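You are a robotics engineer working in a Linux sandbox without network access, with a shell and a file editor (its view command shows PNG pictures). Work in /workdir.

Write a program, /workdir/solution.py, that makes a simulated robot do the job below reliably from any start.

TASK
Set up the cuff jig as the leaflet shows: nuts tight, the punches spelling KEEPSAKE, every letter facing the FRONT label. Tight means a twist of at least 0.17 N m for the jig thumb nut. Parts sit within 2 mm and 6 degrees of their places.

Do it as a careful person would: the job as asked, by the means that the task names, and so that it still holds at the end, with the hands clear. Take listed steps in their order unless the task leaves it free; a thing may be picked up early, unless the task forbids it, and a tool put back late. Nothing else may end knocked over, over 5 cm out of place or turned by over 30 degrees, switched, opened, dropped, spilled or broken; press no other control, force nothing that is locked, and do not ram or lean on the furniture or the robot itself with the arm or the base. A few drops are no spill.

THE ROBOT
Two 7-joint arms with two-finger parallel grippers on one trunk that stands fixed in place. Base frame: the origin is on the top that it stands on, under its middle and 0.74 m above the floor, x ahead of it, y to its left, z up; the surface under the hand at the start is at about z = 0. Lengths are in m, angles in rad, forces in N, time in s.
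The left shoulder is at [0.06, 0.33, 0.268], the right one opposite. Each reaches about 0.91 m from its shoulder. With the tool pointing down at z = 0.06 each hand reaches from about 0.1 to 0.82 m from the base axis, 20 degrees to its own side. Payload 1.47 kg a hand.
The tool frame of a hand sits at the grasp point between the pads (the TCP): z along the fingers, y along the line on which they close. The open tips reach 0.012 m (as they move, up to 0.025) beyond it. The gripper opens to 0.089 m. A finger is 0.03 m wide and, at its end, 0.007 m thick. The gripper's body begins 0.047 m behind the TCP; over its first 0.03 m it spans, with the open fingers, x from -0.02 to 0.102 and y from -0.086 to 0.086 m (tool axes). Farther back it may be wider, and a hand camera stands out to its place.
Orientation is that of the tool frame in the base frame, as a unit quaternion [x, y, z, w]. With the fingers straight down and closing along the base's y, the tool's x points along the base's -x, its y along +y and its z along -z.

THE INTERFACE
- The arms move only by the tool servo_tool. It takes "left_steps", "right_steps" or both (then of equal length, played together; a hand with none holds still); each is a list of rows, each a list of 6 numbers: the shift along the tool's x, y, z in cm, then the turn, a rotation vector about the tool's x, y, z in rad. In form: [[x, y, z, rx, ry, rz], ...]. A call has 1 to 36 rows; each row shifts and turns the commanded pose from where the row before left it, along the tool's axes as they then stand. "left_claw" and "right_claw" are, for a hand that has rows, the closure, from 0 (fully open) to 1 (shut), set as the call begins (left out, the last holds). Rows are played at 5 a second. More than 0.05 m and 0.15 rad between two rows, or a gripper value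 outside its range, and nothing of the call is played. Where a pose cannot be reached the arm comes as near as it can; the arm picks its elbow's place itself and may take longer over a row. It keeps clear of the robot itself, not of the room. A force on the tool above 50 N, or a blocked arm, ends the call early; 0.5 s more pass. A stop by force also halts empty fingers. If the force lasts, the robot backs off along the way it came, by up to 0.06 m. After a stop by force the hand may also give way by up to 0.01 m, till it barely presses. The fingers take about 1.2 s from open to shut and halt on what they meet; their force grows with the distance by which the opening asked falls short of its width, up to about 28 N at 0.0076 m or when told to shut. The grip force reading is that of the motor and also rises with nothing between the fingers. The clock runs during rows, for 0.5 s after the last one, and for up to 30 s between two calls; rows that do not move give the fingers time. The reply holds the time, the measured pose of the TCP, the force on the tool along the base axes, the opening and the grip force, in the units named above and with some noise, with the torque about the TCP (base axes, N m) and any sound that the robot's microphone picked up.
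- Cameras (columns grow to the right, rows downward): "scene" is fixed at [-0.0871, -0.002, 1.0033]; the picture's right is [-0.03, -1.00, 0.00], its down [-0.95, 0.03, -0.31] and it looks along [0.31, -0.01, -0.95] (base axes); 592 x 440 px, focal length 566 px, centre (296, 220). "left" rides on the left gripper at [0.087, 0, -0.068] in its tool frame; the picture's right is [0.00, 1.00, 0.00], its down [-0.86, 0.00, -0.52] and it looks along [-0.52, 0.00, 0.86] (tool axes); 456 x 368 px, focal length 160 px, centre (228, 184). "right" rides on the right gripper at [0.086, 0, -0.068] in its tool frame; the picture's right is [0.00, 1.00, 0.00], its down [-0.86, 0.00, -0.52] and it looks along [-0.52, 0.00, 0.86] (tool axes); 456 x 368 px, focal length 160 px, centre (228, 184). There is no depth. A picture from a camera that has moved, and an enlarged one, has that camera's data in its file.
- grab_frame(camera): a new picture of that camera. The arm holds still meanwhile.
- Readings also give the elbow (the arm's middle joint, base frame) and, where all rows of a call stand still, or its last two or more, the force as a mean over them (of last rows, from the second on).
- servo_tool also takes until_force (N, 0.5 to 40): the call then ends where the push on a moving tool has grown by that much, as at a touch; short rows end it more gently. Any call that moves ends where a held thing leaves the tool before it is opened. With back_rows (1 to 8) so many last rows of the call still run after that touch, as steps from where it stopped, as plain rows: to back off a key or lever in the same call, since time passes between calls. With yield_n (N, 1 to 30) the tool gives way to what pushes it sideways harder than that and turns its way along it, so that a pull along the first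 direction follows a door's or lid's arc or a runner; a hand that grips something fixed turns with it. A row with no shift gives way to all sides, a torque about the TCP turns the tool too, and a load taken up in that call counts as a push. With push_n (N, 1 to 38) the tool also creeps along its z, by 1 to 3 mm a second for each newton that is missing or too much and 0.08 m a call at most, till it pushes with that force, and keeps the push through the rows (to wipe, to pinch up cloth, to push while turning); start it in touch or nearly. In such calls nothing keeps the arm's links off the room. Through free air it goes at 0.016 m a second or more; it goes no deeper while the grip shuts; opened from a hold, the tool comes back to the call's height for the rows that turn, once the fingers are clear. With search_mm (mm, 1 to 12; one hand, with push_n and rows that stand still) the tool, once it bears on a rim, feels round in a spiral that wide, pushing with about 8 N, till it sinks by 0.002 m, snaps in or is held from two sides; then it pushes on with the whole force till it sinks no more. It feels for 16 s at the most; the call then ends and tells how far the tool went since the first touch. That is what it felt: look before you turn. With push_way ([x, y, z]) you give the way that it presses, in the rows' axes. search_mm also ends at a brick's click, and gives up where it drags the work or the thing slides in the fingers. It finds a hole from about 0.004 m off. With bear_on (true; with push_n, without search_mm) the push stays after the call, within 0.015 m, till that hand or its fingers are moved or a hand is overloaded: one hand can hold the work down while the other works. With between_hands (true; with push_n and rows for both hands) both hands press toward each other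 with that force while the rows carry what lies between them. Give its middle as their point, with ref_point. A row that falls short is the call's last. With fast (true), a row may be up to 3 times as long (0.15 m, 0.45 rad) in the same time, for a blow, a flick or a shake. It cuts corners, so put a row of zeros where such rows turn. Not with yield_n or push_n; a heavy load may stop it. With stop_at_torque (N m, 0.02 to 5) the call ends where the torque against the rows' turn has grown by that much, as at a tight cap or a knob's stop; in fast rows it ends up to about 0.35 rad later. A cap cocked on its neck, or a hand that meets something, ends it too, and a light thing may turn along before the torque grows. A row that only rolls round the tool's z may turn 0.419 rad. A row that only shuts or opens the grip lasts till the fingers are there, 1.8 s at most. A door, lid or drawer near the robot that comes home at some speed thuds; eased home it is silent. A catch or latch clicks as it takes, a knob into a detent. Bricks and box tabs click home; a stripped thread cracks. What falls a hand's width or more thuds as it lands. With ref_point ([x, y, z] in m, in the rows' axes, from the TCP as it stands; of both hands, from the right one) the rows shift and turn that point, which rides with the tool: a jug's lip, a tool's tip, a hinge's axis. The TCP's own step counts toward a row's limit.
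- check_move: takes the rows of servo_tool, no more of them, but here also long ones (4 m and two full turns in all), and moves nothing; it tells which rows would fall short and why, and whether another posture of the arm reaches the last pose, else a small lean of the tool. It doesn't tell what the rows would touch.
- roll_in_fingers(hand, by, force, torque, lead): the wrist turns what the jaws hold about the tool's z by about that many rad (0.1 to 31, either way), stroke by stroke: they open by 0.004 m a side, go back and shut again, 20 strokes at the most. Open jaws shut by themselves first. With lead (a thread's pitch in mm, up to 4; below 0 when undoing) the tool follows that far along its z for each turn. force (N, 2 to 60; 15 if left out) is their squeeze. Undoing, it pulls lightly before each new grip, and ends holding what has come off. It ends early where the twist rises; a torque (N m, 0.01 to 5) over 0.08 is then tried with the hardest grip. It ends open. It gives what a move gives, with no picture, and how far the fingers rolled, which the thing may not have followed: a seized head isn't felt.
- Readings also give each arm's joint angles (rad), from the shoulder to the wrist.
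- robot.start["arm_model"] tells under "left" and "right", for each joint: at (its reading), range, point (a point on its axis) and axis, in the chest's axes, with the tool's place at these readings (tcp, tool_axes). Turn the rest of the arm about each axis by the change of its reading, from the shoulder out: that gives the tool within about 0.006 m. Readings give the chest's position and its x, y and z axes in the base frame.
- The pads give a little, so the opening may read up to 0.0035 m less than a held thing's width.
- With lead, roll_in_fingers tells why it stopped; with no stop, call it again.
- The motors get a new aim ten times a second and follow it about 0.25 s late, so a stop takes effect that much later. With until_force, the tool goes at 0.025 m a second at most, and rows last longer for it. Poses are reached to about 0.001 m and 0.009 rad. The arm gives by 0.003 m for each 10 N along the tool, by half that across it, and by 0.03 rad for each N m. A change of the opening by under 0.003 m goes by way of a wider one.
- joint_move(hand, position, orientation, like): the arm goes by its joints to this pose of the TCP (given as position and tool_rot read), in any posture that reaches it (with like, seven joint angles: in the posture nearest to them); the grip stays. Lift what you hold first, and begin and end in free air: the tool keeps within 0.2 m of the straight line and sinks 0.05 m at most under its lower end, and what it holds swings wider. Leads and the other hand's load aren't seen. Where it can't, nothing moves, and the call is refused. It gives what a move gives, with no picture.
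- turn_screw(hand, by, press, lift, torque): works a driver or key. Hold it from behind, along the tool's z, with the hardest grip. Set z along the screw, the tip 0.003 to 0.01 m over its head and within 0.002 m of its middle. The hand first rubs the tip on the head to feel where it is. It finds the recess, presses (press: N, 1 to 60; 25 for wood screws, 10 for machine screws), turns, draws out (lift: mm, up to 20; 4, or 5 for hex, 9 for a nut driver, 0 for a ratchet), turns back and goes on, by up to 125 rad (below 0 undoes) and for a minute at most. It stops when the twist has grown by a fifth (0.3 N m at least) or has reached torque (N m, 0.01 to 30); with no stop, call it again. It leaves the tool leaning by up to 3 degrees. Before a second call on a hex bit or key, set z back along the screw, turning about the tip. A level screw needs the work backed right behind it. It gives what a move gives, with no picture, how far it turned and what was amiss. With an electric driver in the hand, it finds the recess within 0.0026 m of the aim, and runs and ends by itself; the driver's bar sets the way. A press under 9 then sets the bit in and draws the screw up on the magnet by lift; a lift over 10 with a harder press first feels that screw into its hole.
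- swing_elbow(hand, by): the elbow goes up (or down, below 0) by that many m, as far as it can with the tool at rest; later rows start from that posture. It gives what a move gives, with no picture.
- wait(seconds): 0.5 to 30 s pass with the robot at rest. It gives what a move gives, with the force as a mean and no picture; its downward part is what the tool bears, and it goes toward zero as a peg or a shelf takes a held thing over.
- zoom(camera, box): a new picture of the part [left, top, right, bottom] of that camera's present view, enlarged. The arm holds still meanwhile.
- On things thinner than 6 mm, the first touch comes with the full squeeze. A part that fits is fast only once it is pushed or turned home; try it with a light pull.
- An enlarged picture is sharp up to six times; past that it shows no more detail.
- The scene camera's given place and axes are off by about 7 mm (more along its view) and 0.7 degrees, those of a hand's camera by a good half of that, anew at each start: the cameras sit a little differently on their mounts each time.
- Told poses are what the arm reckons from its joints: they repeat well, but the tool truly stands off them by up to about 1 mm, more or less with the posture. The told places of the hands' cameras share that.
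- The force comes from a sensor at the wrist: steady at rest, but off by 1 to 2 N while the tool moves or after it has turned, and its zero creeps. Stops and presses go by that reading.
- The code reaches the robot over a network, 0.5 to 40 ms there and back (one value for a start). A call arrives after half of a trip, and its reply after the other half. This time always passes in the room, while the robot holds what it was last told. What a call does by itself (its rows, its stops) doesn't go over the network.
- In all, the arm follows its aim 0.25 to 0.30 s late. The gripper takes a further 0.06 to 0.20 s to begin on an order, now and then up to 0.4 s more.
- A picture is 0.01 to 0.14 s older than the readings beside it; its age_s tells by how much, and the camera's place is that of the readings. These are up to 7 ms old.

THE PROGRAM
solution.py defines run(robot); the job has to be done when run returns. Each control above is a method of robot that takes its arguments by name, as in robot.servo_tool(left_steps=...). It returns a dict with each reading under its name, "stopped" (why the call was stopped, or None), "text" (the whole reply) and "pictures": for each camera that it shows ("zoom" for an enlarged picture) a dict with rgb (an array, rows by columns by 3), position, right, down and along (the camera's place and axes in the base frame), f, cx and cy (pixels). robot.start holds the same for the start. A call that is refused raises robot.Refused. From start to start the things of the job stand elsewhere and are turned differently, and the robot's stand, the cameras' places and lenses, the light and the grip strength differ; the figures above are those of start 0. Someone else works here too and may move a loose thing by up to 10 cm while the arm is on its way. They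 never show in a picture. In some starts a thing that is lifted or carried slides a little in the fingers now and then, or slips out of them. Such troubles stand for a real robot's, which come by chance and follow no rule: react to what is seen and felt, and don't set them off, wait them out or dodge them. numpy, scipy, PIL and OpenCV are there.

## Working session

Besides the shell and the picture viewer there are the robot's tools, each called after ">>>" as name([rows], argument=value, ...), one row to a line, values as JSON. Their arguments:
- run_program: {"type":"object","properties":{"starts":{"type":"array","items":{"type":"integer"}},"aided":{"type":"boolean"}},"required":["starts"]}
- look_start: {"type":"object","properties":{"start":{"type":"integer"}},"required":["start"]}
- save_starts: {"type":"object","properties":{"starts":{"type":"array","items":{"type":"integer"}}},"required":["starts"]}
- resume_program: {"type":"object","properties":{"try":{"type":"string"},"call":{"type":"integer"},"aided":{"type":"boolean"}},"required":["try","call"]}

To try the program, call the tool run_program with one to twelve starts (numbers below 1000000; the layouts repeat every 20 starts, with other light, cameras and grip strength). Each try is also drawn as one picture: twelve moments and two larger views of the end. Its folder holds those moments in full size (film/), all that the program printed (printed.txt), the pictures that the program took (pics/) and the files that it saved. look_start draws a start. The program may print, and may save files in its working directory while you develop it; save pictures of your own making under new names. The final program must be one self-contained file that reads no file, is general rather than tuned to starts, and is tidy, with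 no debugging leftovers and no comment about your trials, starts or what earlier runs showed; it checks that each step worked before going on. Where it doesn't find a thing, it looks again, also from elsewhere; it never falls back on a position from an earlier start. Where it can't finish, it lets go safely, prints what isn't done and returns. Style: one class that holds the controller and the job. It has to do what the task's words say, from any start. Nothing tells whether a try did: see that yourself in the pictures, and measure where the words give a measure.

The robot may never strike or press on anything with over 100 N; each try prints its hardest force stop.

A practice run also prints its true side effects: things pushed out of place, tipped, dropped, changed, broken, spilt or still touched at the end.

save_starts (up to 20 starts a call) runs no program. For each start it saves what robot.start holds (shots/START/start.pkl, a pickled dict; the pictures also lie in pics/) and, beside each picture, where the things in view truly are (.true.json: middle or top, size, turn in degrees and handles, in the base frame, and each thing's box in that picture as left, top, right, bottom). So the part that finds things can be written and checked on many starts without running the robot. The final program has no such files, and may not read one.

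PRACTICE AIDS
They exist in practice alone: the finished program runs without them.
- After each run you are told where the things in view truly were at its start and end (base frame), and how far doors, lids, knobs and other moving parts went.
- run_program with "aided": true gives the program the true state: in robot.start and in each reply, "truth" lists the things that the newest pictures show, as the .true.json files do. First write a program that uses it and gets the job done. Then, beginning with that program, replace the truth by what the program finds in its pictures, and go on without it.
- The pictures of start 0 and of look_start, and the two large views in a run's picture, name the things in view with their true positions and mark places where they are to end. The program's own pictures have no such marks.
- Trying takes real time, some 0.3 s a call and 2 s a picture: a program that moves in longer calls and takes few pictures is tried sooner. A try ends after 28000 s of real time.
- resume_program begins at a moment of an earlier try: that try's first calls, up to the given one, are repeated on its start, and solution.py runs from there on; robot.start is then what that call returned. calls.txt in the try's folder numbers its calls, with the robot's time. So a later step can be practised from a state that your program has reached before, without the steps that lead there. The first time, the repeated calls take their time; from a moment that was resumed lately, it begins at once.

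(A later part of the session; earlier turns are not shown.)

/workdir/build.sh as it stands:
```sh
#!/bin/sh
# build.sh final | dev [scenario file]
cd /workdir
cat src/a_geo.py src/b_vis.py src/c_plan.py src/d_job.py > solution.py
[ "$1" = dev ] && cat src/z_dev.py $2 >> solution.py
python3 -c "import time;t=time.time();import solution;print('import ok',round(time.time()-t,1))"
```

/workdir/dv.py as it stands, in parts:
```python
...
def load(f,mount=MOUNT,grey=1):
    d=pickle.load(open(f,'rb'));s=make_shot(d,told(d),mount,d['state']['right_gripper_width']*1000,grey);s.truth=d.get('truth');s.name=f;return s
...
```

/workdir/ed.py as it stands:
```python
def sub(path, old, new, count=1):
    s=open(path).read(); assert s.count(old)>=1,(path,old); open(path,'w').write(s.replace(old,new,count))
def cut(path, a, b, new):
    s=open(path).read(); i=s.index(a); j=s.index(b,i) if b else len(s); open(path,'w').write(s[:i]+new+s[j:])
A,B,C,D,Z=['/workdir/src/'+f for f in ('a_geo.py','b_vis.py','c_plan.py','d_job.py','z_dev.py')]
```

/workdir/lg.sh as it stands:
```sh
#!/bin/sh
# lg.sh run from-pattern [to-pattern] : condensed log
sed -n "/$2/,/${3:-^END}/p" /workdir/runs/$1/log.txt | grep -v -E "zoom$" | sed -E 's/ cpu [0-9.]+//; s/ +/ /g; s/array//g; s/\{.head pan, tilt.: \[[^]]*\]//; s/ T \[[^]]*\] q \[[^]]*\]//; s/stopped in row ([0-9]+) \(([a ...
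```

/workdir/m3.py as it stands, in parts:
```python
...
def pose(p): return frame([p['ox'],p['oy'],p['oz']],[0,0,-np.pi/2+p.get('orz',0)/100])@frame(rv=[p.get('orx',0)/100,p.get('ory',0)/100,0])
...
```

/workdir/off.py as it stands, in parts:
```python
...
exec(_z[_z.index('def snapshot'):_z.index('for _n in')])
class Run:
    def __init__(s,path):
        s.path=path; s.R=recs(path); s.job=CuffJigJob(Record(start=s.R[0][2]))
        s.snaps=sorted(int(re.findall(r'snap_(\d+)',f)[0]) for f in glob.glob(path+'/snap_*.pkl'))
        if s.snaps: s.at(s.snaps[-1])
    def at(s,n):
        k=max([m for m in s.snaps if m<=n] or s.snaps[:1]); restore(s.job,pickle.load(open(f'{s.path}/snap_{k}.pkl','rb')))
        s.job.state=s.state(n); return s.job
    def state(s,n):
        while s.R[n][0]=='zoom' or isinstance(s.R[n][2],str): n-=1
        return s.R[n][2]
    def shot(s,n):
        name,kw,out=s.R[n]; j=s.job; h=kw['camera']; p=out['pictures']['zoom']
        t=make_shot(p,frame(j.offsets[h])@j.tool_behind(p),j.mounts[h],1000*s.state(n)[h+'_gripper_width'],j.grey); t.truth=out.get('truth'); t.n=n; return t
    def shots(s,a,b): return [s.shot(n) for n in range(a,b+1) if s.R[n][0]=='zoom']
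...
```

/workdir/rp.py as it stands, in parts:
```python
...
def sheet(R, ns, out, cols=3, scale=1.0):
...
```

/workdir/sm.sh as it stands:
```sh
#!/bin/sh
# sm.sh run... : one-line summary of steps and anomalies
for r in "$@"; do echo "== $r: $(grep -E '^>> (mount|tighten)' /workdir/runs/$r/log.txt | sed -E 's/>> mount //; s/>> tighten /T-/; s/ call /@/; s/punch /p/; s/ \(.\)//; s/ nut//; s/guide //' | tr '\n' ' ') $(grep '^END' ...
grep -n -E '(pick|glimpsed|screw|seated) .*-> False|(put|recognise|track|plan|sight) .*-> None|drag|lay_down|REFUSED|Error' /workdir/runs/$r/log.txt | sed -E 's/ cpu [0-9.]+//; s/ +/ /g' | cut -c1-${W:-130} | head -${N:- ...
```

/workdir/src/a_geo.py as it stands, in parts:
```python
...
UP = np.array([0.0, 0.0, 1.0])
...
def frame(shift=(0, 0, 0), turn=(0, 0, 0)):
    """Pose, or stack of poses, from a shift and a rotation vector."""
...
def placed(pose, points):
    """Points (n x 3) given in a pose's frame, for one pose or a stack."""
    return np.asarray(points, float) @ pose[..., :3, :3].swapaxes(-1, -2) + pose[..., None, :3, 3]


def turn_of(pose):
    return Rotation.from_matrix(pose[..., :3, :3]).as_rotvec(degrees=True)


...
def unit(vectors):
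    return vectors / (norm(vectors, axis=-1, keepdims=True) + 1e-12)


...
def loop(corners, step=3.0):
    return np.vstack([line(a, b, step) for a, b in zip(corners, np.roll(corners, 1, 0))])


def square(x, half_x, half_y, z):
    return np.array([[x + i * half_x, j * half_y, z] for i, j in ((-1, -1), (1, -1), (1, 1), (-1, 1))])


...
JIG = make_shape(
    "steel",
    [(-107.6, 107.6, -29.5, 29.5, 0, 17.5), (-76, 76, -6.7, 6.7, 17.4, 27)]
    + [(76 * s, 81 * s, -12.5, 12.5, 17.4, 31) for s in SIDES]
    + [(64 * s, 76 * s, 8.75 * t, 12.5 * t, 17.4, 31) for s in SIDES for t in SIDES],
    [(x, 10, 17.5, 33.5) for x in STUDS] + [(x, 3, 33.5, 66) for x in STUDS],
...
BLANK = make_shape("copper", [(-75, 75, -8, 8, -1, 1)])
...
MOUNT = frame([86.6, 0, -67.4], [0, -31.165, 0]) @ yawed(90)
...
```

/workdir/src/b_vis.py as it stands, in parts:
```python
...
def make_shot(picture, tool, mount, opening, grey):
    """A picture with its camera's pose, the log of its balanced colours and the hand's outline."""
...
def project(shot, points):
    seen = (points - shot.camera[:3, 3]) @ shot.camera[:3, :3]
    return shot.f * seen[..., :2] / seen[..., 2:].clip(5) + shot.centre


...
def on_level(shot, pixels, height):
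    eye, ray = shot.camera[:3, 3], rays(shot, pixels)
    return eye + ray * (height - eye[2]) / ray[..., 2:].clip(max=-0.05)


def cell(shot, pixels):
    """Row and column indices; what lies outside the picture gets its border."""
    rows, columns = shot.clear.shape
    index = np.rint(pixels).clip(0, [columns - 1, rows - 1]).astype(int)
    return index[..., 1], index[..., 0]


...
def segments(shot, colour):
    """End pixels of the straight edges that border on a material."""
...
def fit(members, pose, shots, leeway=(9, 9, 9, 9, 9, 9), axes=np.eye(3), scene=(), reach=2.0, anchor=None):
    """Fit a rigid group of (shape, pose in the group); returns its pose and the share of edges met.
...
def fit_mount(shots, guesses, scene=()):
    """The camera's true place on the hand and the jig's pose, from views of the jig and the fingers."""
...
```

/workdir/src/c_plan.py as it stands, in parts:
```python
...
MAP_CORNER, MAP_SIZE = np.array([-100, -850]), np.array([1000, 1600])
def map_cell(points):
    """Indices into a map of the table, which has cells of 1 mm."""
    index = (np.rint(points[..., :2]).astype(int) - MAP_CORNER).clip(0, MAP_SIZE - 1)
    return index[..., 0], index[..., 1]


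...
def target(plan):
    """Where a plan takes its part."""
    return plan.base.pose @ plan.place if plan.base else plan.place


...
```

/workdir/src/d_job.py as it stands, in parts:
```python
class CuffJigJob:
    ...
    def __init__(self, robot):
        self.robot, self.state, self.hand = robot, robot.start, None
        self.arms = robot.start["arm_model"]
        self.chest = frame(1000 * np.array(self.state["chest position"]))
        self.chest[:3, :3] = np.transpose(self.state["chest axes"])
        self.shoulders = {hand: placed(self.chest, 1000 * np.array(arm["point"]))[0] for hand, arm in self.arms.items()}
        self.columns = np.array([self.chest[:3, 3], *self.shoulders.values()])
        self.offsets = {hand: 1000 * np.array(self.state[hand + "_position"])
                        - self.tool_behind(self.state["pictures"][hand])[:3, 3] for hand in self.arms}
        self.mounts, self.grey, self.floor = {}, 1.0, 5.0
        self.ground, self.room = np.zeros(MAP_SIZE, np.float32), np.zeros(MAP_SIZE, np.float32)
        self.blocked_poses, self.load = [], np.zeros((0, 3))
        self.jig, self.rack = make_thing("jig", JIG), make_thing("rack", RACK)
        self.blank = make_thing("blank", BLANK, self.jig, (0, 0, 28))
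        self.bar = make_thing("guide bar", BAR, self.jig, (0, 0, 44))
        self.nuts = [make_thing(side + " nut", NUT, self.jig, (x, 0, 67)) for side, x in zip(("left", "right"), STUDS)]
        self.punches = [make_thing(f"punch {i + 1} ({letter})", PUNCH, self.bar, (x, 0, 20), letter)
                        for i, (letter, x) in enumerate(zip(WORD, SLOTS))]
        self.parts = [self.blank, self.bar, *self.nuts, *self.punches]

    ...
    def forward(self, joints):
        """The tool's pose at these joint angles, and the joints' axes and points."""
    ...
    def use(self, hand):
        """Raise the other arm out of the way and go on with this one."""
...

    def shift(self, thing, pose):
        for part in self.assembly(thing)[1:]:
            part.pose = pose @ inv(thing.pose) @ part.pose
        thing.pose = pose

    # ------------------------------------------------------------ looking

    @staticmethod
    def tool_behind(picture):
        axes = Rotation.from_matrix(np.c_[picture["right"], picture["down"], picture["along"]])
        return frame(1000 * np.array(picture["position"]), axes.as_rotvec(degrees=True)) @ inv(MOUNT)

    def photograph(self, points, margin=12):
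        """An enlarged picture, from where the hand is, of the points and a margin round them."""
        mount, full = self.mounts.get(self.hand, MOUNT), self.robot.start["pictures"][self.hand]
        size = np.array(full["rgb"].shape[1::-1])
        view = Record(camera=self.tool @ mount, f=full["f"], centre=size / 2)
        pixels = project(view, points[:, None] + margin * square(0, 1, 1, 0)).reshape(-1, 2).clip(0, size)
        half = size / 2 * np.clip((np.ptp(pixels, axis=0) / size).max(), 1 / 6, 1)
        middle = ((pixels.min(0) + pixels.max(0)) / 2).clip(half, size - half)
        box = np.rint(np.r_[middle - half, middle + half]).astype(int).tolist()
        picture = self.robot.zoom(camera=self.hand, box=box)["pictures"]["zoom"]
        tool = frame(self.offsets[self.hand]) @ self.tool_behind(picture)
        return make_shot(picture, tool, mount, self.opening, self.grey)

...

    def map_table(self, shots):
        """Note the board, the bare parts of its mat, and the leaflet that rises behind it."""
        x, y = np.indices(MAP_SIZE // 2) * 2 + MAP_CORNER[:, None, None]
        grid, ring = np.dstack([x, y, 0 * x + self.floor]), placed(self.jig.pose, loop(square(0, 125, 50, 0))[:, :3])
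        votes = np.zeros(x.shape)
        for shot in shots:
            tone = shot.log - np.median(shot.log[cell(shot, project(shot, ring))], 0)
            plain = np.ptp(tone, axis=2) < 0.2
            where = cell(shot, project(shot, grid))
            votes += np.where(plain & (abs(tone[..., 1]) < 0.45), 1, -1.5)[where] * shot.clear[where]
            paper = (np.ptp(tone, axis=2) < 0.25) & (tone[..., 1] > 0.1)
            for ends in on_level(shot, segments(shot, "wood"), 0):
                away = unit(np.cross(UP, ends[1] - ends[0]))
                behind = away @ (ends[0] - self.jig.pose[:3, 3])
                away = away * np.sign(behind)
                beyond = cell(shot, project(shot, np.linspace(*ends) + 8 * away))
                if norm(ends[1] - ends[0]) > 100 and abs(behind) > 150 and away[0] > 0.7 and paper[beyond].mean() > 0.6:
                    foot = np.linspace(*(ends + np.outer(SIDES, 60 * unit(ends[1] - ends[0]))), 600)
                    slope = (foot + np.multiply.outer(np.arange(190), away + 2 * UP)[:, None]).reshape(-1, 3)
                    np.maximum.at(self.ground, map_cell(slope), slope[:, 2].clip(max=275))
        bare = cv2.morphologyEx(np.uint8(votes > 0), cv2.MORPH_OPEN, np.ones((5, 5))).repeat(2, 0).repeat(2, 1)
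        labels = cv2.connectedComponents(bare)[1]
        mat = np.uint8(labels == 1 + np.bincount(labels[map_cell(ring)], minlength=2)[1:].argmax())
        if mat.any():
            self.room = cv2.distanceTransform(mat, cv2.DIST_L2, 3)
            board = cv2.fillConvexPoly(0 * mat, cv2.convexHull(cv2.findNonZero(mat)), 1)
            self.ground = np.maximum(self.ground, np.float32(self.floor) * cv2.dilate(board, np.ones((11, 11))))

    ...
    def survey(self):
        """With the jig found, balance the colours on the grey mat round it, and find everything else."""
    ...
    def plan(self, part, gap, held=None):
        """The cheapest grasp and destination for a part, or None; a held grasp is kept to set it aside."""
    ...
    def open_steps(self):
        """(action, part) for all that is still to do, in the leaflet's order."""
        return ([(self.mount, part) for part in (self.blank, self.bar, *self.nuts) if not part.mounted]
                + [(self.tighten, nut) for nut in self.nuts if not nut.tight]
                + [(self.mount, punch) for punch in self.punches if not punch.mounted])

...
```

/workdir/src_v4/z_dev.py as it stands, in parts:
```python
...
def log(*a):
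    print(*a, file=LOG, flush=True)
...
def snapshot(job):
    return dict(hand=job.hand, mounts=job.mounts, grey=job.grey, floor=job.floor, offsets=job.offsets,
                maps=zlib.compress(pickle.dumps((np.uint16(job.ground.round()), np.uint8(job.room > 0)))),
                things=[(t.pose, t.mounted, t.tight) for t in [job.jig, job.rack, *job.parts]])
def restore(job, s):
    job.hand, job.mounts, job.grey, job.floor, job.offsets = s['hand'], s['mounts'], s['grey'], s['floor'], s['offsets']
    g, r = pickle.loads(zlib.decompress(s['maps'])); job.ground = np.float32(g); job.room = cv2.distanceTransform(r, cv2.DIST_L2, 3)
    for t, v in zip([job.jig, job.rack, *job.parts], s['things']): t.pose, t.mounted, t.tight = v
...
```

```bash
cd /workdir && python3 - <<'E'
from off import *
r=Run('runs/026_start60'); R=r.R
D=[];S=[];W=[]
for a,b in zip(R[1:],R[2:]):
    if a[0]==b[0]=='zoom':
        A,B=[r.job.tool_behind(x[2]['pictures']['zoom']) for x in (a,b)]; D.append(A[:3,3]-B[:3,3]); W.append(turn_of(inv(A)@B))
print('picture noise',np.std(D,0)/2**.5,np.std(W,0)/2**.5,len(D))
L=np.array([o['left_position'] for n,k,o in R[3:150] if n!='zoom' and not isinstance(o,str)])*1000
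Q=Rotation.from_quat([o['left_tool_rot'] for n,k,o in R[3:150] if n!='zoom' and not isinstance(o,str)])
print('reading noise',L.std(0),(Q.mean().inv()*Q).as_rotvec(degrees=True).std(0))
E
```

```text
picture noise [0.03 0.05 0.03] [0.   0.   0.02] 17
reading noise [0.04 0.06 0.1 ] [0.01 0.06 0.02]
```

```bash
cd /workdir && python3 - <<'E'
from ed import *
cut(D,"        self.offsets = {","        self.mounts, self.grey","")
cut(D,"    @staticmethod\n    def tool_behind","    def photograph","")
sub(D,"""        tool = frame(self.offsets[self.hand]) @ self.tool_behind(picture)
""","""        # The picture's axes tell the tool's turn more finely than the arm's reading does.
        axes = np.c_[picture["right"], picture["down"], picture["along"]] @ MOUNT[:3, :3].T
        tool = frame(self.tool[:3, 3], Rotation.from_matrix(axes).as_rotvec(degrees=True))
""")
sub(Z," offsets=job.offsets,","")
sub(Z,"job.floor, job.offsets = s['hand'], s['mounts'], s['grey'], s['floor'], s['offsets']","job.floor = s['hand'], s['mounts'], s['grey'], s['floor']")
sub('off.py',"t=make_shot(p,frame(j.offsets[h])@j.tool_behind(p),","T=behind(p); T[:3,3]=1000*np.array(s.state(n)[h+'_position']) if not OLD else T[:3,3]+1000*np.array(s.R[0][2][h+'_position'])-behind(s.R[0][2]['pictures'][h])[:3,3]; t=make_shot(p,T,")
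sub('off.py',"class Run:","OLD=int(os.environ.get('OLD',0))\ndef behind(p): return frame(1000*np.array(p['position']),Rotation.from_matrix(np.c_[p['right'],p['down'],p['along']]).as_rotvec(degrees=True))@inv(MOUNT)\nclass Run:")
E
cat > t11.py <<'E'
from off import *
for d in sorted(sum([glob.glob('runs/'+a) for a in sys.argv[1:]],[])):
    r=Run(d); j=r.at(0); n=int(re.search(r'survey call (\d+)',open(d+'/log.txt').read())[1])
    sh=r.shots(1,n)[-4:]; mem=[(JIG,np.eye(4))]
    g=[fit(mem,j.jig.pose,[s],(9,9,9,.7,.7,3),reach=3)[0] for s in sh]
    m,J=fit_mount(sh,g,mem); j.mounts['right']=m
    tr={t['name']:1000*np.array(t['centre']) for t in sh[0].truth}
    sh=r.shots(r.snaps[0]-5,r.snaps[0]); B,q=fit([(BLANK,np.eye(4))],frame(J[:3,3]-j.jig.pose[:3,3])@j.blank.pose,sh)
    tb={t['name']:1000*np.array(t['centre']) for t in sh[0].truth}
    print(d[5:],m[:3,3]-MOUNT[:3,3],'jig',J[:3,3]+UP*33.5-tr['cuff jig'],'blank',B[:3,3]-tb['copper cuff blank'],round(q,2))
E
OLD=1 python3 t11.py 028_start81 '026_start6[0-5]'; python3 t11.py 028_start81 '026_start6[0-5]'
```

```text
026_start60 [-2.32 -0.01  4.55] jig [ 0.07 -0.04 -0.58] blank [ 0.05 -0.01 -0.21] 0.95
026_start61 [ 1.86 -4.68 -9.61] jig [ 0.24  0.76 -0.48] blank [ 0.26  1.15 -0.13] 0.89
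026_start62 [-1.74 -0.62 -3.88] jig [ 0.2  -0.28 -0.82] blank [ 0.27 -0.25 -0.04] 0.94
026_start63 [-1.    0.62 -5.34] jig [-0.5  -0.46 -0.28] blank [-0.48 -0.06  0.13] 0.97
026_start64 [-3.12 -0.8   0.39] jig [ 0.29 -1.06 -1.3 ] blank [-0.09 -0.68 -1.05] 0.98
026_start65 [-4.86 -2.29  5.05] jig [ 0.01  0.78 -0.15] blank [ 0.2   0.87 -0.19] 0.89
028_start81 [-2.12 -3.08 -3.59] jig [ 3.24  0.09 -0.33] blank [ 3.19  0.07 -0.51] 0.83
026_start60 [-2.29  0.07  4.53] jig [-0.18  0.03 -0.67] blank [-0.16  0.2  -0.22] 0.94
026_start61 [ 1.84 -4.5  -9.61] jig [-0.15  0.5  -0.31] blank [-0.13  0.77  0.03] 0.96
026_start62 [-1.75 -0.49 -3.9 ] jig [ 0.04 -0.1  -0.69] blank [ 0.18 -0.2  -0.02] 0.95
026_start63 [-0.99  0.59 -5.35] jig [-0.55 -0.6  -0.58] blank [-0.29 -0.21 -0.44] 0.94
026_start64 [-3.07 -0.82  0.44] jig [ 0.15 -1.04 -1.27] blank [-0.28 -0.7  -0.84] 0.91
026_start65 [-4.88 -2.11  5.02] jig [ 0.15  0.94 -0.02] blank [ 0.27  0.88 -0.2 ] 0.89
028_start81 [-3.32 -2.78 -5.11] jig [ 0.41  0.01 -0.25] blank [ 0.25  0.22 -0.05] 0.97
```

View /workdir/runs/027_start83/film.png

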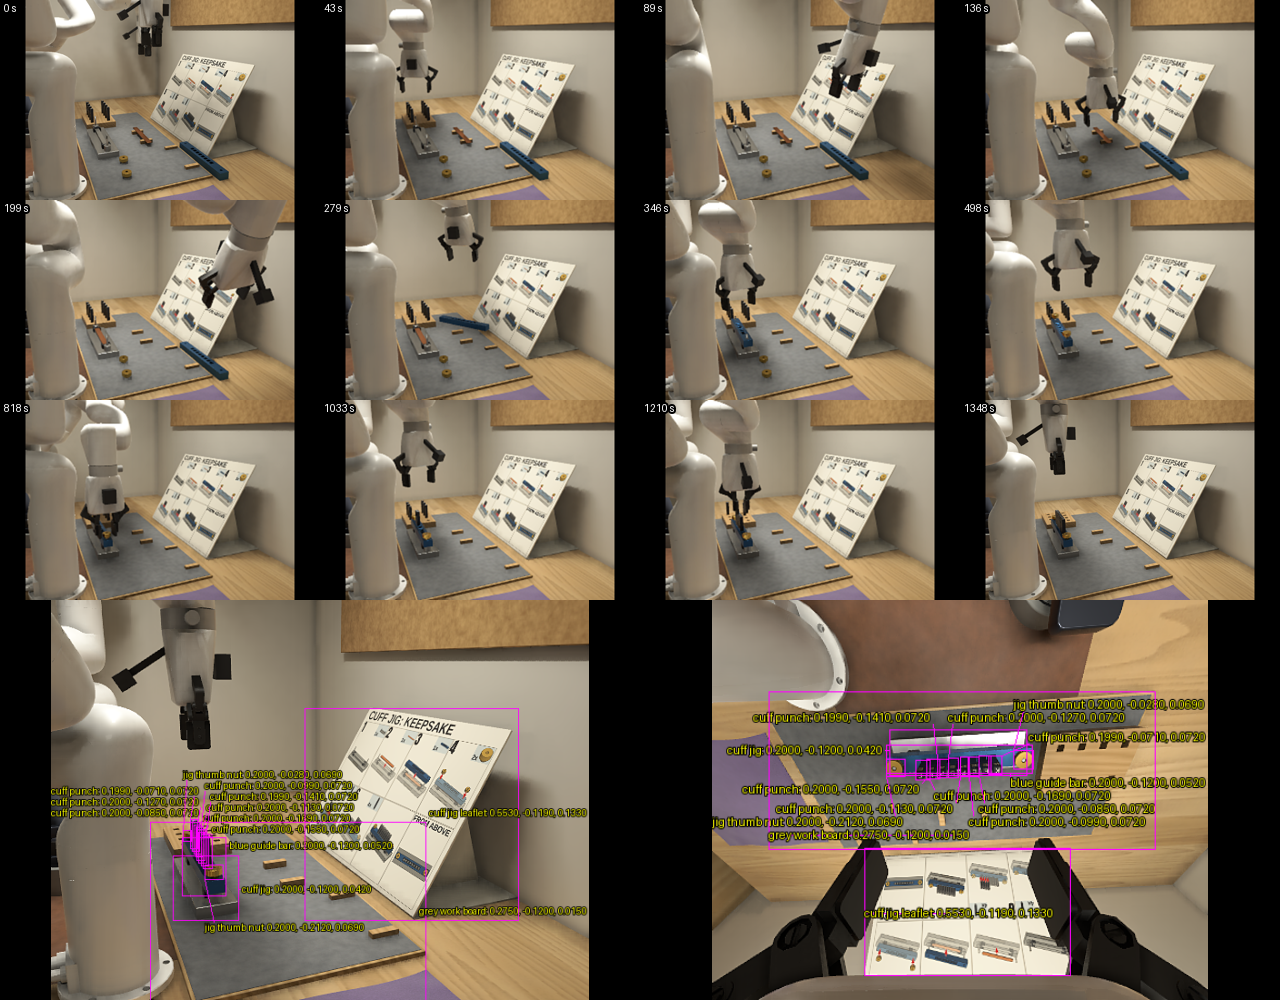

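```bash
cd /workdir && cat > src/s_one.py <<'E'
def scenario(job):
    job.use("right"); job.survey()
    while not job.bar.mounted and job.robot.n < 400:
        action, part = job.open_steps()[0]; action(part)
E
./build.sh dev src/s_one.py
```

```text
import ok 1.0
```

>>> run_program(starts=[83], aided=true)

```text
start 83: the program ran to its end; ended at 391 s after 200 calls; force stops 0; side effects: none; picture: runs/029_start83/film.png
truly, at the start (base frame, m): copper cuff blank middle [0.335, -0.12, 0.021], turned -90.0 degrees; blue guide bar middle [0.438, -0.333, 0.01], turned -89.0 degrees; cuff punch middle [0.26, 0.113, 0.047], turned -90.0 degrees; cuff punch middle [0.2, 0.147, 0.047], turned -90.0 degrees; cuff punch middle [0.26, 0.045, 0.047], turned -90.0 degrees; cuff punch middle [0.2, 0.079, 0.047], turned -90.0 degrees; cuff punch middle [0.26, 0.147, 0.047], turned -90.0 degrees; cuff punch middle [0.2, 0.113, 0.047], turned -90.0 degrees; cuff punch middle [0.2, 0.045, 0.047], turned -90.0 degrees; cuff punch middle [0.26, 0.079, 0.047], turned -90.0 degrees; jig thumb nut middle [0.232, -0.266, 0.015], turned -105.0 degrees; jig thumb nut middle [0.218, -0.345, 0.015], turned 103.0 degrees; cuff jig leaflet middle [0.546, -0.118, 0.133], turned -89.0 degrees; grey work board middle [0.275, -0.12, 0.015], turned -90.0 degrees; cuff jig middle [0.2, -0.12, 0.042], turned -90.0 degrees
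truly, at the end (base frame, m): copper cuff blank middle [0.2, -0.121, 0.036], turned -90.0 degrees; blue guide bar middle [0.2, -0.12, 0.052], turned 90.0 degrees; cuff punch middle [0.26, 0.113, 0.047], turned -90.0 degrees; cuff punch middle [0.2, 0.147, 0.047], turned -90.0 degrees; cuff punch middle [0.26, 0.045, 0.047], turned -90.0 degrees; cuff punch middle [0.2, 0.079, 0.047], turned -90.0 degrees; cuff punch middle [0.26, 0.147, 0.047], turned -90.0 degrees; cuff punch middle [0.2, 0.113, 0.047], turned -90.0 degrees; cuff punch middle [0.2, 0.045, 0.047], turned -90.0 degrees; cuff punch middle [0.26, 0.079, 0.047], turned -90.0 degrees; jig thumb nut middle [0.232, -0.266, 0.015], turned -105.0 degrees; jig thumb nut middle [0.218, -0.345, 0.015], turned 103.0 degrees; cuff jig middle [0.2, -0.12, 0.042], turned -90.0 degrees; grey work board middle [0.275, -0.12, 0.015], turned -90.0 degrees; cuff jig leaflet middle [0.546, -0.118, 0.133], turned -89.0 degrees
```

```bash
cd /workdir && cat > t12.py <<'E'
from off import *
for d in sorted(sum([glob.glob('runs/'+a) for a in sys.argv[1:]],[])):
    r=Run(d); last=None; o=[]
    for n,(name,kw,out) in enumerate(r.R):
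        if isinstance(out,str): continue
        for t in out.get('truth') or []:
            if 'leaflet' in t['name'] and t['centre']!=last: last=t['centre']; o.append((n,last))
    g=r.job.ground; xs,ys=np.nonzero(g>20)
    print(d[5:],o,'mapped',(xs.min()-100,ys.min()-850,ys.max()-850) if len(xs) else None)
E
python3 t12.py 029_start83 '026_*' '023_*'; ./sm.sh 029_start83 | cut -c1-150
```

```text
023_start46 [(0, [0.542, -0.12, 0.133])] mapped (np.int64(457), np.int64(-746), np.int64(156))
023_start47 [(0, [0.544, -0.13, 0.133])] mapped (np.int64(451), np.int64(-403), np.int64(374))
023_start52 [(0, [0.642, -0.02, 0.133])] mapped (np.int64(551), np.int64(-297), np.int64(256))
023_start53 [(0, [0.592, -0.138, 0.133])] mapped (np.int64(498), np.int64(-415), np.int64(360))
023_start54 [(0, [0.542, -0.12, 0.133])] mapped (np.int64(457), np.int64(-393), np.int64(478))
023_start55 [(0, [0.548, -0.139, 0.133])] mapped (np.int64(455), np.int64(-415), np.int64(373))
023_start56 [(0, [0.541, -0.102, 0.133])] mapped (np.int64(452), np.int64(-376), np.int64(186))
023_start57 [(0, [0.543, -0.096, 0.133])] mapped (np.int64(447), np.int64(-370), np.int64(489))
023_start58 [(0, [0.542, -0.107, 0.133])] mapped (np.int64(452), np.int64(-752), np.int64(168))
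023_start59 [(0, [0.543, -0.11, 0.133])] mapped (np.int64(457), np.int64(-768), np.int64(491))
026_start60 [(0, [0.542, -0.069, 0.133])] mapped (np.int64(454), np.int64(-750), np.int64(208))
026_start61 [(0, [0.539, -0.059, 0.133])] mapped (np.int64(452), np.int64(-333), np.int64(219))
026_start62 [(0, [0.536, -0.106, 0.133])] mapped (np.int64(444), np.int64(-398), np.int64(175))
026_start63 [(0, [0.546, -0.119, 0.133])] mapped (np.int64(455), np.int64(-292), np.int64(145))
026_start64 [(0, [0.537, -0.082, 0.133])] mapped (np.int64(448), np.int64(-263), np.int64(486))
026_start65 [(0, [0.548, -0.032, 0.133])] mapped (np.int64(459), np.int64(-596), np.int64(246))
026_start68 [(0, [0.6, -0.107, 0.133])] mapped (np.int64(516), np.int64(-382), np.int64(166))
026_start69 [(0, [0.54, -0.117, 0.133])] mapped (np.int64(453), np.int64(-388), np.int64(158))
026_start70 [(0, [0.548, -0.116, 0.133])] mapped (np.int64(462), np.int64(-359), np.int64(140))
026_start71 [(0, [0.642, -0.07, 0.133])] mapped (np.int64(550), np.int64(-317), np.int64(207))
029_start83 [(0, [0.546, -0.118, 0.133])] mapped (np.int64(455), np.int64(-275), np.int64(173))
== 029_start83: blank@68 bar@102 bar@159  END 390.9 [('left nut', False), ('right nut', False), ('punc
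213: seated guide bar -> False [-185.3 163.1 -34.3 -0. -0.1 -5.6]
```

```bash
cd /workdir && cat > t13.py <<'E'
from off import *
ims=[]
for d in sorted(sum([glob.glob('runs/'+a) for a in sys.argv[1:]],[])):
    r=Run(d); j=r.at(0); n=int(re.search(r'locate rack call (\d+)',open(d+'/log.txt').read())[1])
    for shot in r.shots(n-3,n):
        ring=placed(j.jig.pose, loop(square(0, 125, 50, 0))[:, :3])
        tone = shot.log - np.median(shot.log[cell(shot, project(shot, ring))], 0)
        paper = (np.ptp(tone, axis=2) < 0.25) & (tone[..., 1] > 0.1)
        im=np.uint8(shot.rgb.clip(0,255)).copy(); im[paper]=im[paper]*[.6,1,.6]
        for ends in on_level(shot, segments(shot, "wood"), 0):
            away = unit(np.cross(UP, ends[1] - ends[0])); behind = away @ (ends[0] - j.jig.pose[:3, 3]); away = away * np.sign(behind)
            beyond = cell(shot, project(shot, np.linspace(*ends) + 8 * away))
            if norm(ends[1] - ends[0]) > 100 and abs(behind) > 150 and away[0] > 0.7 and paper[beyond].mean() > 0.6:
                print(d[5:],shot.n,ends[:,:2].round().ravel()); cv2.polylines(im,[np.int32(project(shot,ends))],False,(255,0,0),2)
        ims.append(im)
sheet('v/a.png',ims,2)
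E
python3 t13.py 029_start83 026_start64
```

```text
026_start64 21 [ 443.  133.  439. -200.]
026_start64 21 [649. 427. 646. 255.]
026_start64 21 [ 443.  -39.  439. -181.]
026_start64 21 [743.  68. 712. -31.]
026_start64 21 [743.  68. 713. -31.]
026_start64 23 [664.  74. 641. -27.]
026_start64 23 [664.  74. 641. -27.]
026_start64 23 [447. 132. 444.  18.]
029_start83 21 [ 446.   88.  452. -165.]
029_start83 21 [ 449.  -68.  452. -180.]
029_start83 23 [ 446.  109.  454. -215.]
029_start83 23 [676.  14. 656. -86.]
```

View /workdir/v/a.png

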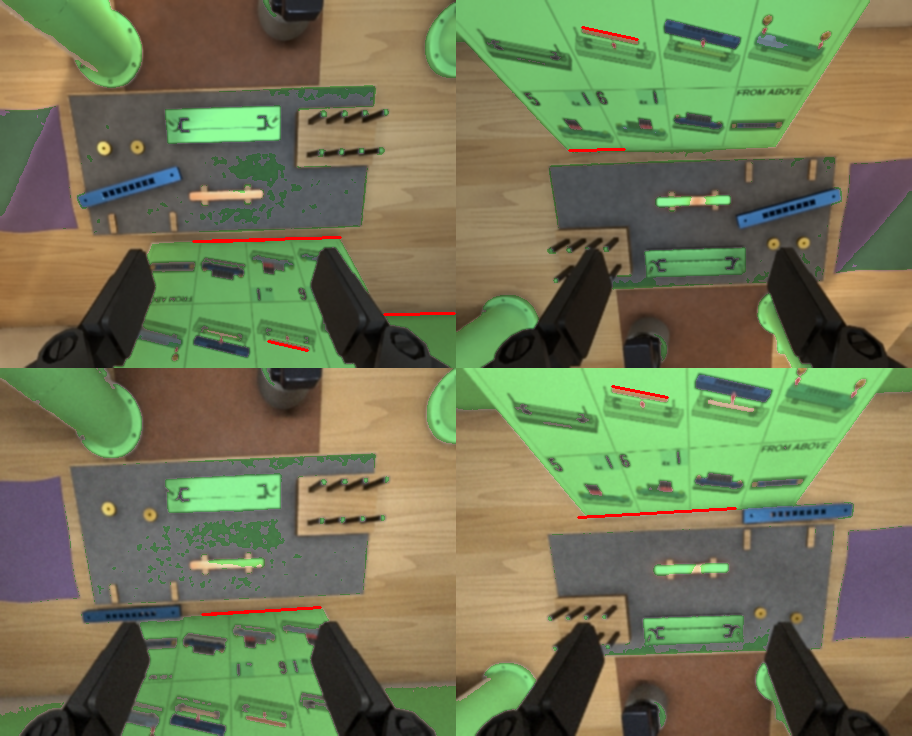

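```bash
cd /workdir && python3 - <<'E'
from ed import *
cut(D,"    def map_table(self, shots):","        bare = cv2.morph",'''    def map_leaflet(self, shot, paper):
        """Note the leaflet, which rises from a straight foot behind the jig, as wide as its paper shows."""
        for ends in on_level(shot, segments(shot, "wood"), 0):
            run = ends[1] - ends[0]
            away = unit(np.cross(UP, run))
            behind = away @ (ends[0] - self.jig.pose[:3, 3])
            away = away * np.sign(behind)
            beyond = cell(shot, project(shot, np.linspace(*ends) + 8 * away))
            if norm(run) > 100 and abs(behind) > 150 and away[0] > 0.7 and paper[beyond].mean() > 0.6:
                foot, rise = ends.mean(0) + np.outer(np.arange(-400, 400), unit(run)), away + 2 * UP
                shown = np.convolve(paper[cell(shot, project(shot, foot + 12 * rise))], np.ones(41), "same") > 5
                slope = (foot[shown] + np.multiply.outer(np.arange(190), rise)[:, None]).reshape(-1, 3)
                np.maximum.at(self.ground, map_cell(slope), slope[:, 2].clip(max=275))

    def map_table(self, shots):
        """Note the board, the bare parts of its mat, and the leaflet."""
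        x, y = np.indices(MAP_SIZE // 2) * 2 + MAP_CORNER[:, None, None]
        grid, ring = np.dstack([x, y, 0 * x + self.floor]), placed(self.jig.pose, loop(square(0, 125, 50, 0))[:, :3])
        votes = np.zeros(x.shape)
        for shot in shots:
            tone = shot.log - np.median(shot.log[cell(shot, project(shot, ring))], 0)
            plain = np.ptp(tone, axis=2) < 0.2
            where = cell(shot, project(shot, grid))
            votes += np.where(plain & (abs(tone[..., 1]) < 0.45), 1, -1.5)[where] * shot.clear[where]
            self.map_leaflet(shot, (np.ptp(tone, axis=2) < 0.25) & (tone[..., 1] > 0.1))
''')
E
cat > t14.py <<'E'
from off import *
ims=[]
tl=lambda T: np.degrees(np.arccos(-T[2,2].clip(-1,1)))
for d in sorted(sum([glob.glob('runs/'+a) for a in sys.argv[1:]],[])):
    r=Run(d); L=open(d+'/log.txt').read(); n=int(re.search(r'locate rack call (\d+)',L)[1])
    j=r.at(int(re.search(r'mount guide bar call (\d+)',L)[1])); o=[]
    for k in (0,1):
        if k: j.ground[:]=0; j.map_table(r.shots(n-3,n))
        p=j.plan(j.bar,4.5) or j.plan(j.bar,2)
        o.append(p and '%s %.0f/%.0f %s'%((j.bar.pose@p.grasp)[:2,3].round(),tl(j.bar.pose@p.grasp),tl(target(p)@p.grasp),p.base.name if p.base else p.place[2,:3].round()))
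    c=[1000*np.array(t['centre']) for t in r.R[0][2]['truth'] if 'leaflet' in t['name']][0]
    ys=np.nonzero(j.ground[int(c[0])+100-10:int(c[0])+100].max(0)>60)[0]-850-c[1]
    print(d[5:],ys.min(),ys.max(),len(ys),o[0],'|',o[1] if o[0]!=o[1] else '=')
    ims.append(cv2.cvtColor(np.uint8((j.ground+40*(j.ground>0)).clip(0,255)[::-6,::-6]),cv2.COLOR_GRAY2RGB))
sheet('v/a.png',ims,5)
E
python3 t14.py 029_start83 '026_*' '023_*'
```

```text
023_start46 -228.0 228.0 457 [ 394. -346.] 0/0 jig | =
023_start47 -228.0 227.0 456 [ 340. -406.] 0/0 jig | [ 380. -408.] 0/0 jig
023_start52 -226.0 233.0 460 [ 491. -200.] 0/0 jig | =
023_start53 -228.0 228.0 457 [ 325. -103.] 0/0 jig | =
023_start54 -230.0 228.0 459 [ 367. -369.] 0/0 jig | =
023_start55 -228.0 229.0 458 [ 408. -186.] 3/0 jig | =
023_start56 -229.0 228.0 458 [ 359. -367.] 0/0 jig | [ 399. -368.] 0/0 jig
023_start57 -227.0 229.0 457 [ 336. -431.] 10/0 jig | =
023_start58 -227.0 228.0 456 [ 341. -381.] 0/0 jig | [ 400. -388.] 0/0 jig
023_start59 -228.0 225.0 454 [ 342. -306.] 3/0 jig | =
026_start60 -229.0 227.0 457 [ 315. -356.] 0/0 jig | =
026_start61 -228.0 237.0 466 [ 391. -249.] 0/0 jig | =
026_start62 -229.0 228.0 458 [ 352. -399.] 0/0 jig | =
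026_start63 -228.0 226.0 455 [ 438. -427.] 30/60 [1. 0. 0.] | =
026_start64 -228.0 227.0 456 [ 313. -315.] 0/0 jig | =
026_start65 -226.0 230.0 457 [ 350. -325.] 25/15 jig | =
026_start68 -229.0 226.0 456 [ 394. -402.] 7/0 jig | =
026_start69 -227.0 228.0 456 [ 315. -413.] 0/0 jig | =
026_start70 -227.0 229.0 457 [ 351. -363.] 31/15 jig | =
026_start71 -230.0 227.0 458 [ 481. -295.] 4/0 jig | =
029_start83 -228.0 226.0 455 [ 439. -427.] 30/60 [1. 0. 0.] | =
```

View /workdir/v/a.png

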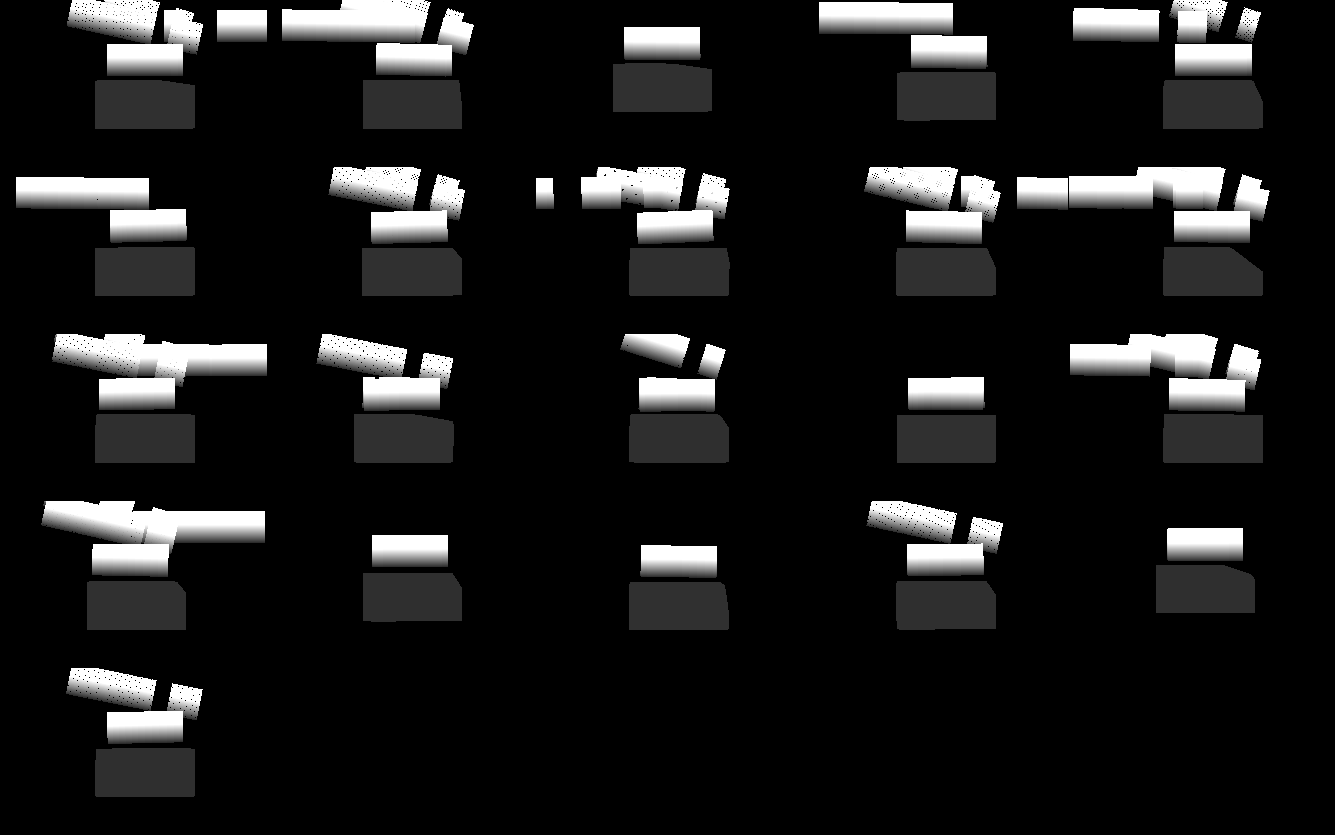

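```bash
cd /workdir && python3 - <<'E'
import cv2,glob,numpy as np,json,re
from off import *
F=sorted(glob.glob('runs/027_start83/film/*.png')); a=cv2.imread(F[0],0); print(a.shape)
h,w=a.shape; box=np.s_[int(.55*h):int(.68*h),int(.53*w):int(.68*w)]
for f in F[1:8]:
    b=cv2.imread(f,0); print(f[-12:],np.round(cv2.phaseCorrelate(np.float32(a[box]),np.float32(b[box]))[0],1),end='; ')
print()
C=[l.split() for l in open('runs/027_start83/calls.txt')]; Zs=[c for c in C if c[-1]=='zoom']
J=sorted(glob.glob('runs/027_start83/pics/*zoom*.json'))
for c,f in zip(Zs,J):
    if 195<float(c[1])<350:
        p=json.load(open(f)); T=behind(p); print(c[0],c[1],T[:3,3].round(),Rotation.from_matrix((T@frame(turn=[0,180,0]))[:3,:3]).as_euler('ZYX',degrees=True).round(),end=' | ')
E
echo; ./lg.sh 029_start83 'mount guide bar call 102' 'put guide' | cut -c1-110 | head -16
```

```text
(400, 640)
m/01_43s.png [-0.  -0.1]; m/02_89s.png [-0.1 -0. ]; /03_136s.png [-0. -0.]; /04_199s.png [-0. -0.]; /05_279s.png [ 2.3 -0.4]; /06_346s.png [ 2.5 -0.3]; /07_498s.png [ 2.5 -0.3]; 
110 206.8 [ 434. -427.   65.] [ 95. -30.  -7.] | 111 206.8 [ 434. -427.   65.] [ 95. -30.  -7.] | 112 206.9 [ 434. -427.   65.] [ 95. -30.  -7.] | 120 224.5 [366.   3. 255.] [-45.  60.   0.] | 121 224.5 [366.   3. 255.] [-45.  60.   0.] | 123 228.0 [361.   8. 227.] [-45.  49.   0.] | 124 228.1 [361.   9. 227.] [-45.  49.   0.] | 134 243.6 [ 200. -120.  290.] [117.  -0.   0.] | 136 246.8 [ 200. -120.  143.] [-124.   -0.   -0.] | 138 249.9 [ 199. -120.  143.] [-4.  0.  0.] | 141 260.2 [348.  22. 263.] [111.   0.  -0.] | 143 263.4 [348.  22. 262.] [-129.   -0.    0.] | 145 266.5 [348.  22. 262.] [-9.  0.  0.] | 148 275.4 [384.   1. 273.] [106.  15.  -0.] | 150 278.8 [383.  -0. 267.] [-134.   15.    0.] | 152 282.1 [383.  -0.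 267.] [-15.  15.   0.] | 154 288.6 [384.   1. 189.] [106.   0.   0.] | 156 291.7 [384.   1. 160.] [-134.   -0.    0.] | 158 294.9 [384.   1. 152.] [-14.  -0.   0.] | 160 303.8 [383.   1. 151.] [106.  15.   0.] | 162 307.2 [382.   0. 129.] [-134.   15.    0.] | 164 310.6 [383.   0. 123.] [-14.  15.  -0.] | 168 317.4 [383.   0.  70.] [-53.  -0.   0.] | 169 317.5 [383.  -0.  70.] [-53.  -0.   0.] | 170 317.6 [383.  -0.  70.] [-53.  -0.   0.] | 177 328.9 [ 199. -121.  120.] [-90.   0.   0.] | 178 328.9 [ 199. -121.  120.] [-90.   0.   0.] | 180 332.1 [ 199. -121.  109.] [-90.  -0.  -0.] | 181 332.1 [ 199. -121.  109.] [-90.  -0.  -0.] | 188 346.1 [ 199. -121.  143.] [117.  -0.  -0.] | 190 349.3 [ 199. -121.  143.] [-124.   -0.    0.] | 
>> mount guide bar call 102
 plan guide bar -> ('grasp', ([ 93.9, 0. , -24.1, 0. , -30. , 0. ]), None, ([348. , 22. , 113.8, 69.3, -69.3, 
 . 103 servo r t 196.6 [ 200.1 -121.7 217.3 -3.9 0. 0.2] w 88.9 F [-0.1, -0.2, 0.8] 
 . 104 joint r t 200.6 [ 436.6 -427.5 217.5 93. -30.2 -4.1] w 88.9 F [0.8, -0.5, 0.0] 
 . 105 servo r t 202.2 [ 436.7 -426.9 217.5 93.1 -30.1 -4.2] w 35.1 F [1.0, -0.6, -0.1] 
 . 106 servo r t 209.0 [ 436.6 -427.3 63. 92.8 -29.8 -3.7] w 35.1 F [-0.2, 0.0, 0.3] 
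 track guide bar -> [ 438.5 -330.6 9.2 -126.7 124.2 -3.8] [0.86] ERR [ 0.5 2.4 -0.8] tilt 180/176.5
 . 110 servo r t 210.1 [ 438. -424.8 57.5 93.6 -30.1 -4. ] w 35.1 F [0.1, 0.0, 0.0] 
 settle -> None [ 0.6 -0.2 0.4 0.1 0.1 0.5]
 . 111 servo r t 212.3 [ 438.1 -424.9 34.8 92.9 -30.3 -4. ] w 35.5 F [-0.5, 0.1, 0.5] TOUCH 7
 . 112 servo r t 214.5 [ 438.3 -424.9 35.6 93. -30.2 -3.9] w 26.5 F [0.3, -0.1, 2.1] 
 pick guide bar -> True 
 . 113 servo r t 215.4 [ 437.5 -424.8 42.6 93.1 -29.7 -4.3] w 26.1 F [0.1, 0.1, -2.4] 
 . 114 servo r t 221.5 [ 460.9 -248.4 275.7 98.4 -21.2 26.2] w 26.1 F [-0.5, 0.2, -2.5] stopped in row 24 (rig
 carry guide bar -> None 
 sight guide bar -> [2] [0.04, 0.08, 0.1, 0.08, 0.14, 0.16, 0.08, 0.11, 0.1, 0.14, 0.15, 0.11, 0.1, 0.94] slid
```

```bash
cd /workdir && grep -A14 "\. 114 " runs/029_start83/log.txt | grep -v zoom | sed -E 's/ +/ /g; s/\[[0-9., ]+\] (slid)/\1/' | cut -c1-420; grep -h -o "stopped in row [0-9]* ([a-z]* hand): .*" runs/02[3-9]_*/log.txt | sed -E 's/.*hand\): //; s/[0-9.]+//g' | cut -c1-110 | sort | uniq -c
```

```text
 . 114 servo r t 221.5 [ 460.9 -248.4 275.7 98.4 -21.2 26.2] w 26.1 F [-0.5, 0.2, -2.5] T [-0.15, -0.18, 0.0] q [-0.166, 0.183, 0.213, 1.695, 0.251, 1.77, 1.377] stopped in row 24 (right hand): the arm was blocked (hand on something outside); the commanded pose is now the measured one {'the right wrist leant on something, up to 46 N': '', 'hardest press of base, trunk or arm so far': '46 N'} 
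 carry guide bar -> None cpu 0.0
 sight guide bar -> [2] slid [ 0.2 0. 11.7 0. 10.4 -0. ] ERR [ 4.3 32.3 34.6] tilt 132/150.6 cpu 1.8
 . 117 servo r t 231.2 [396.5 -83.5 246.3 98.4 19.5 14. ] w 26.1 F [-0.9, 0.4, -2.6] {'hardest press of base, trunk or arm so far': '46 N'} 
 . 118 servo r t 237.1 [347.5 39.6 223.8 89.9 49.6 -0.1] w 26.1 F [-0.8, 0.8, -2.4] {'hardest press of base, trunk or arm so far': '46 N'} 
 settle -> None [-0.6 0.3 -0.5 -0. -0.1 0.1] cpu 0.0
 sight guide bar -> [2] slid [-0. 0. 0.1 -0. 0. 0. ] ERR [ -0.5 44.2 -16.8] tilt 65/89.9 cpu 1.6
 . 121 servo r t 239.6 [348.1 38.9 224.1 89.9 49.6 -0.1] w 26.1 F [-0.3, 0.1, -2.4] {'hardest press of base, trunk or arm so far': '46 N'} 
 . 122 servo r t 240.3 [348. 39.3 224.6 89.9 49.6 -0.1] w 26.1 F [-0.2, -0.1, -2.4] {'hardest press of base, trunk or arm so far': '46 N'} 
 settle -> None [-0.1 -0. 0.2 -0.1 -0.1 0.1] cpu 0.0
 . 123 servo r t 241.5 [348.1 39.5 216.4 89.9 49.7 -0.1] w 26.1 F [0.1, 0.0, -2.4] {'hardest press of base, trunk or arm so far': '46 N'} 
      7 it sank and bears again, or is held from two sides; the commanded pose is now the measured one {'the right too
      1 the arm was blocked (hand on something outside); the commanded pose is now the measured one {'the right wrist 
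    319 the force on the tool changed by as much as was asked; the commanded pose now lies on the row's line, as far a
      4 the held thing left the tool; the commanded pose is now the measured one  
      2 the held thing left the tool; the commanded pose is now the measured one {'heard': 'thud'} 
```

```bash
cd /workdir && grep -H -o "'[^']*\(leant\|struck\|pressed\|hit\)[^']*'" runs/0[12]*/log.txt | sed -E 's/runs.//; s/.log.txt//' | cut -c1-120 | tail -25; cat > t15.py <<'E'
from off import *
for d in sorted(sum([glob.glob('runs/'+a) for a in sys.argv[1:]],[])):
    r=Run(d); j=r.job; c=[1000*np.array(t['centre']) for t in r.R[0][2]['truth'] if 'leaflet' in t['name']][0]; o=[]
    for n,(name,kw,out) in enumerate(r.R):
        if name=='zoom' or isinstance(out,str) or n==0: continue
        for h in ('left','right'):
            j.hand=h; T,ax,pt=j.forward(np.array(out[h+'_joint angles'])); k=pt[:,0].argmax(); o.append((round(pt[k,0]-c[0]),n,h[0],k,pt[k].round().tolist()))
    print(d[5:],c[0],*sorted(o)[-1:])
r=Run('runs/029_start83'); j=r.job; j.hand='right'; T,ax,pt=j.forward(np.array(r.R[114][2]['right_joint angles'])); print(pt.round(), placed(inv(T),pt[4:]).round(), ax[4:]); print(placed(T,[[87,0,-68],[0,0,-150]]))
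E
python3 t15.py 029_start83 '026_start6[0-5]'
```

```text
029_start83:'the right wrist leant on something, up to 46 N'
026_start60 542.0 (-151, 20, 'r', np.int64(6), [391.0, -112.0, 485.0])
026_start61 539.0 (-78, 2, 'r', np.int64(6), [461.0, -49.0, 406.0])
026_start62 536.0 (-145, 20, 'r', np.int64(6), [391.0, -112.0, 485.0])
026_start63 546.0 (-44, 119, 'r', np.int64(6), [502.0, -229.0, 376.0])
026_start64 537.0 (-109, 2, 'r', np.int64(6), [428.0, -177.0, 416.0])
026_start65 548.0 (-157, 20, 'r', np.int64(6), [391.0, -112.0, 485.0])
029_start83 546.0 (-13, 114, 'r', np.int64(6), [533.0, -287.0, 401.0])
[[  60. -330.  268.]
 [  60. -330.  268.]
 [ 113. -339.  556.]
 [ 164. -336.  547.]
 [ 514. -319.  519.]
 [ 514. -319.  519.]
 [ 533. -287.  401.]] [[ -15.   75. -247.]
 [ -15.   75. -247.]
 [   0.    0. -150.]] [[ 0.95  0.05 -0.3 ]
 [ 0.03  0.96  0.27]
 [-0.48  0.25 -0.84]]
[[ 505.88 -346.06  301.56]
 [ 533.64 -286.67  401.54]]
```

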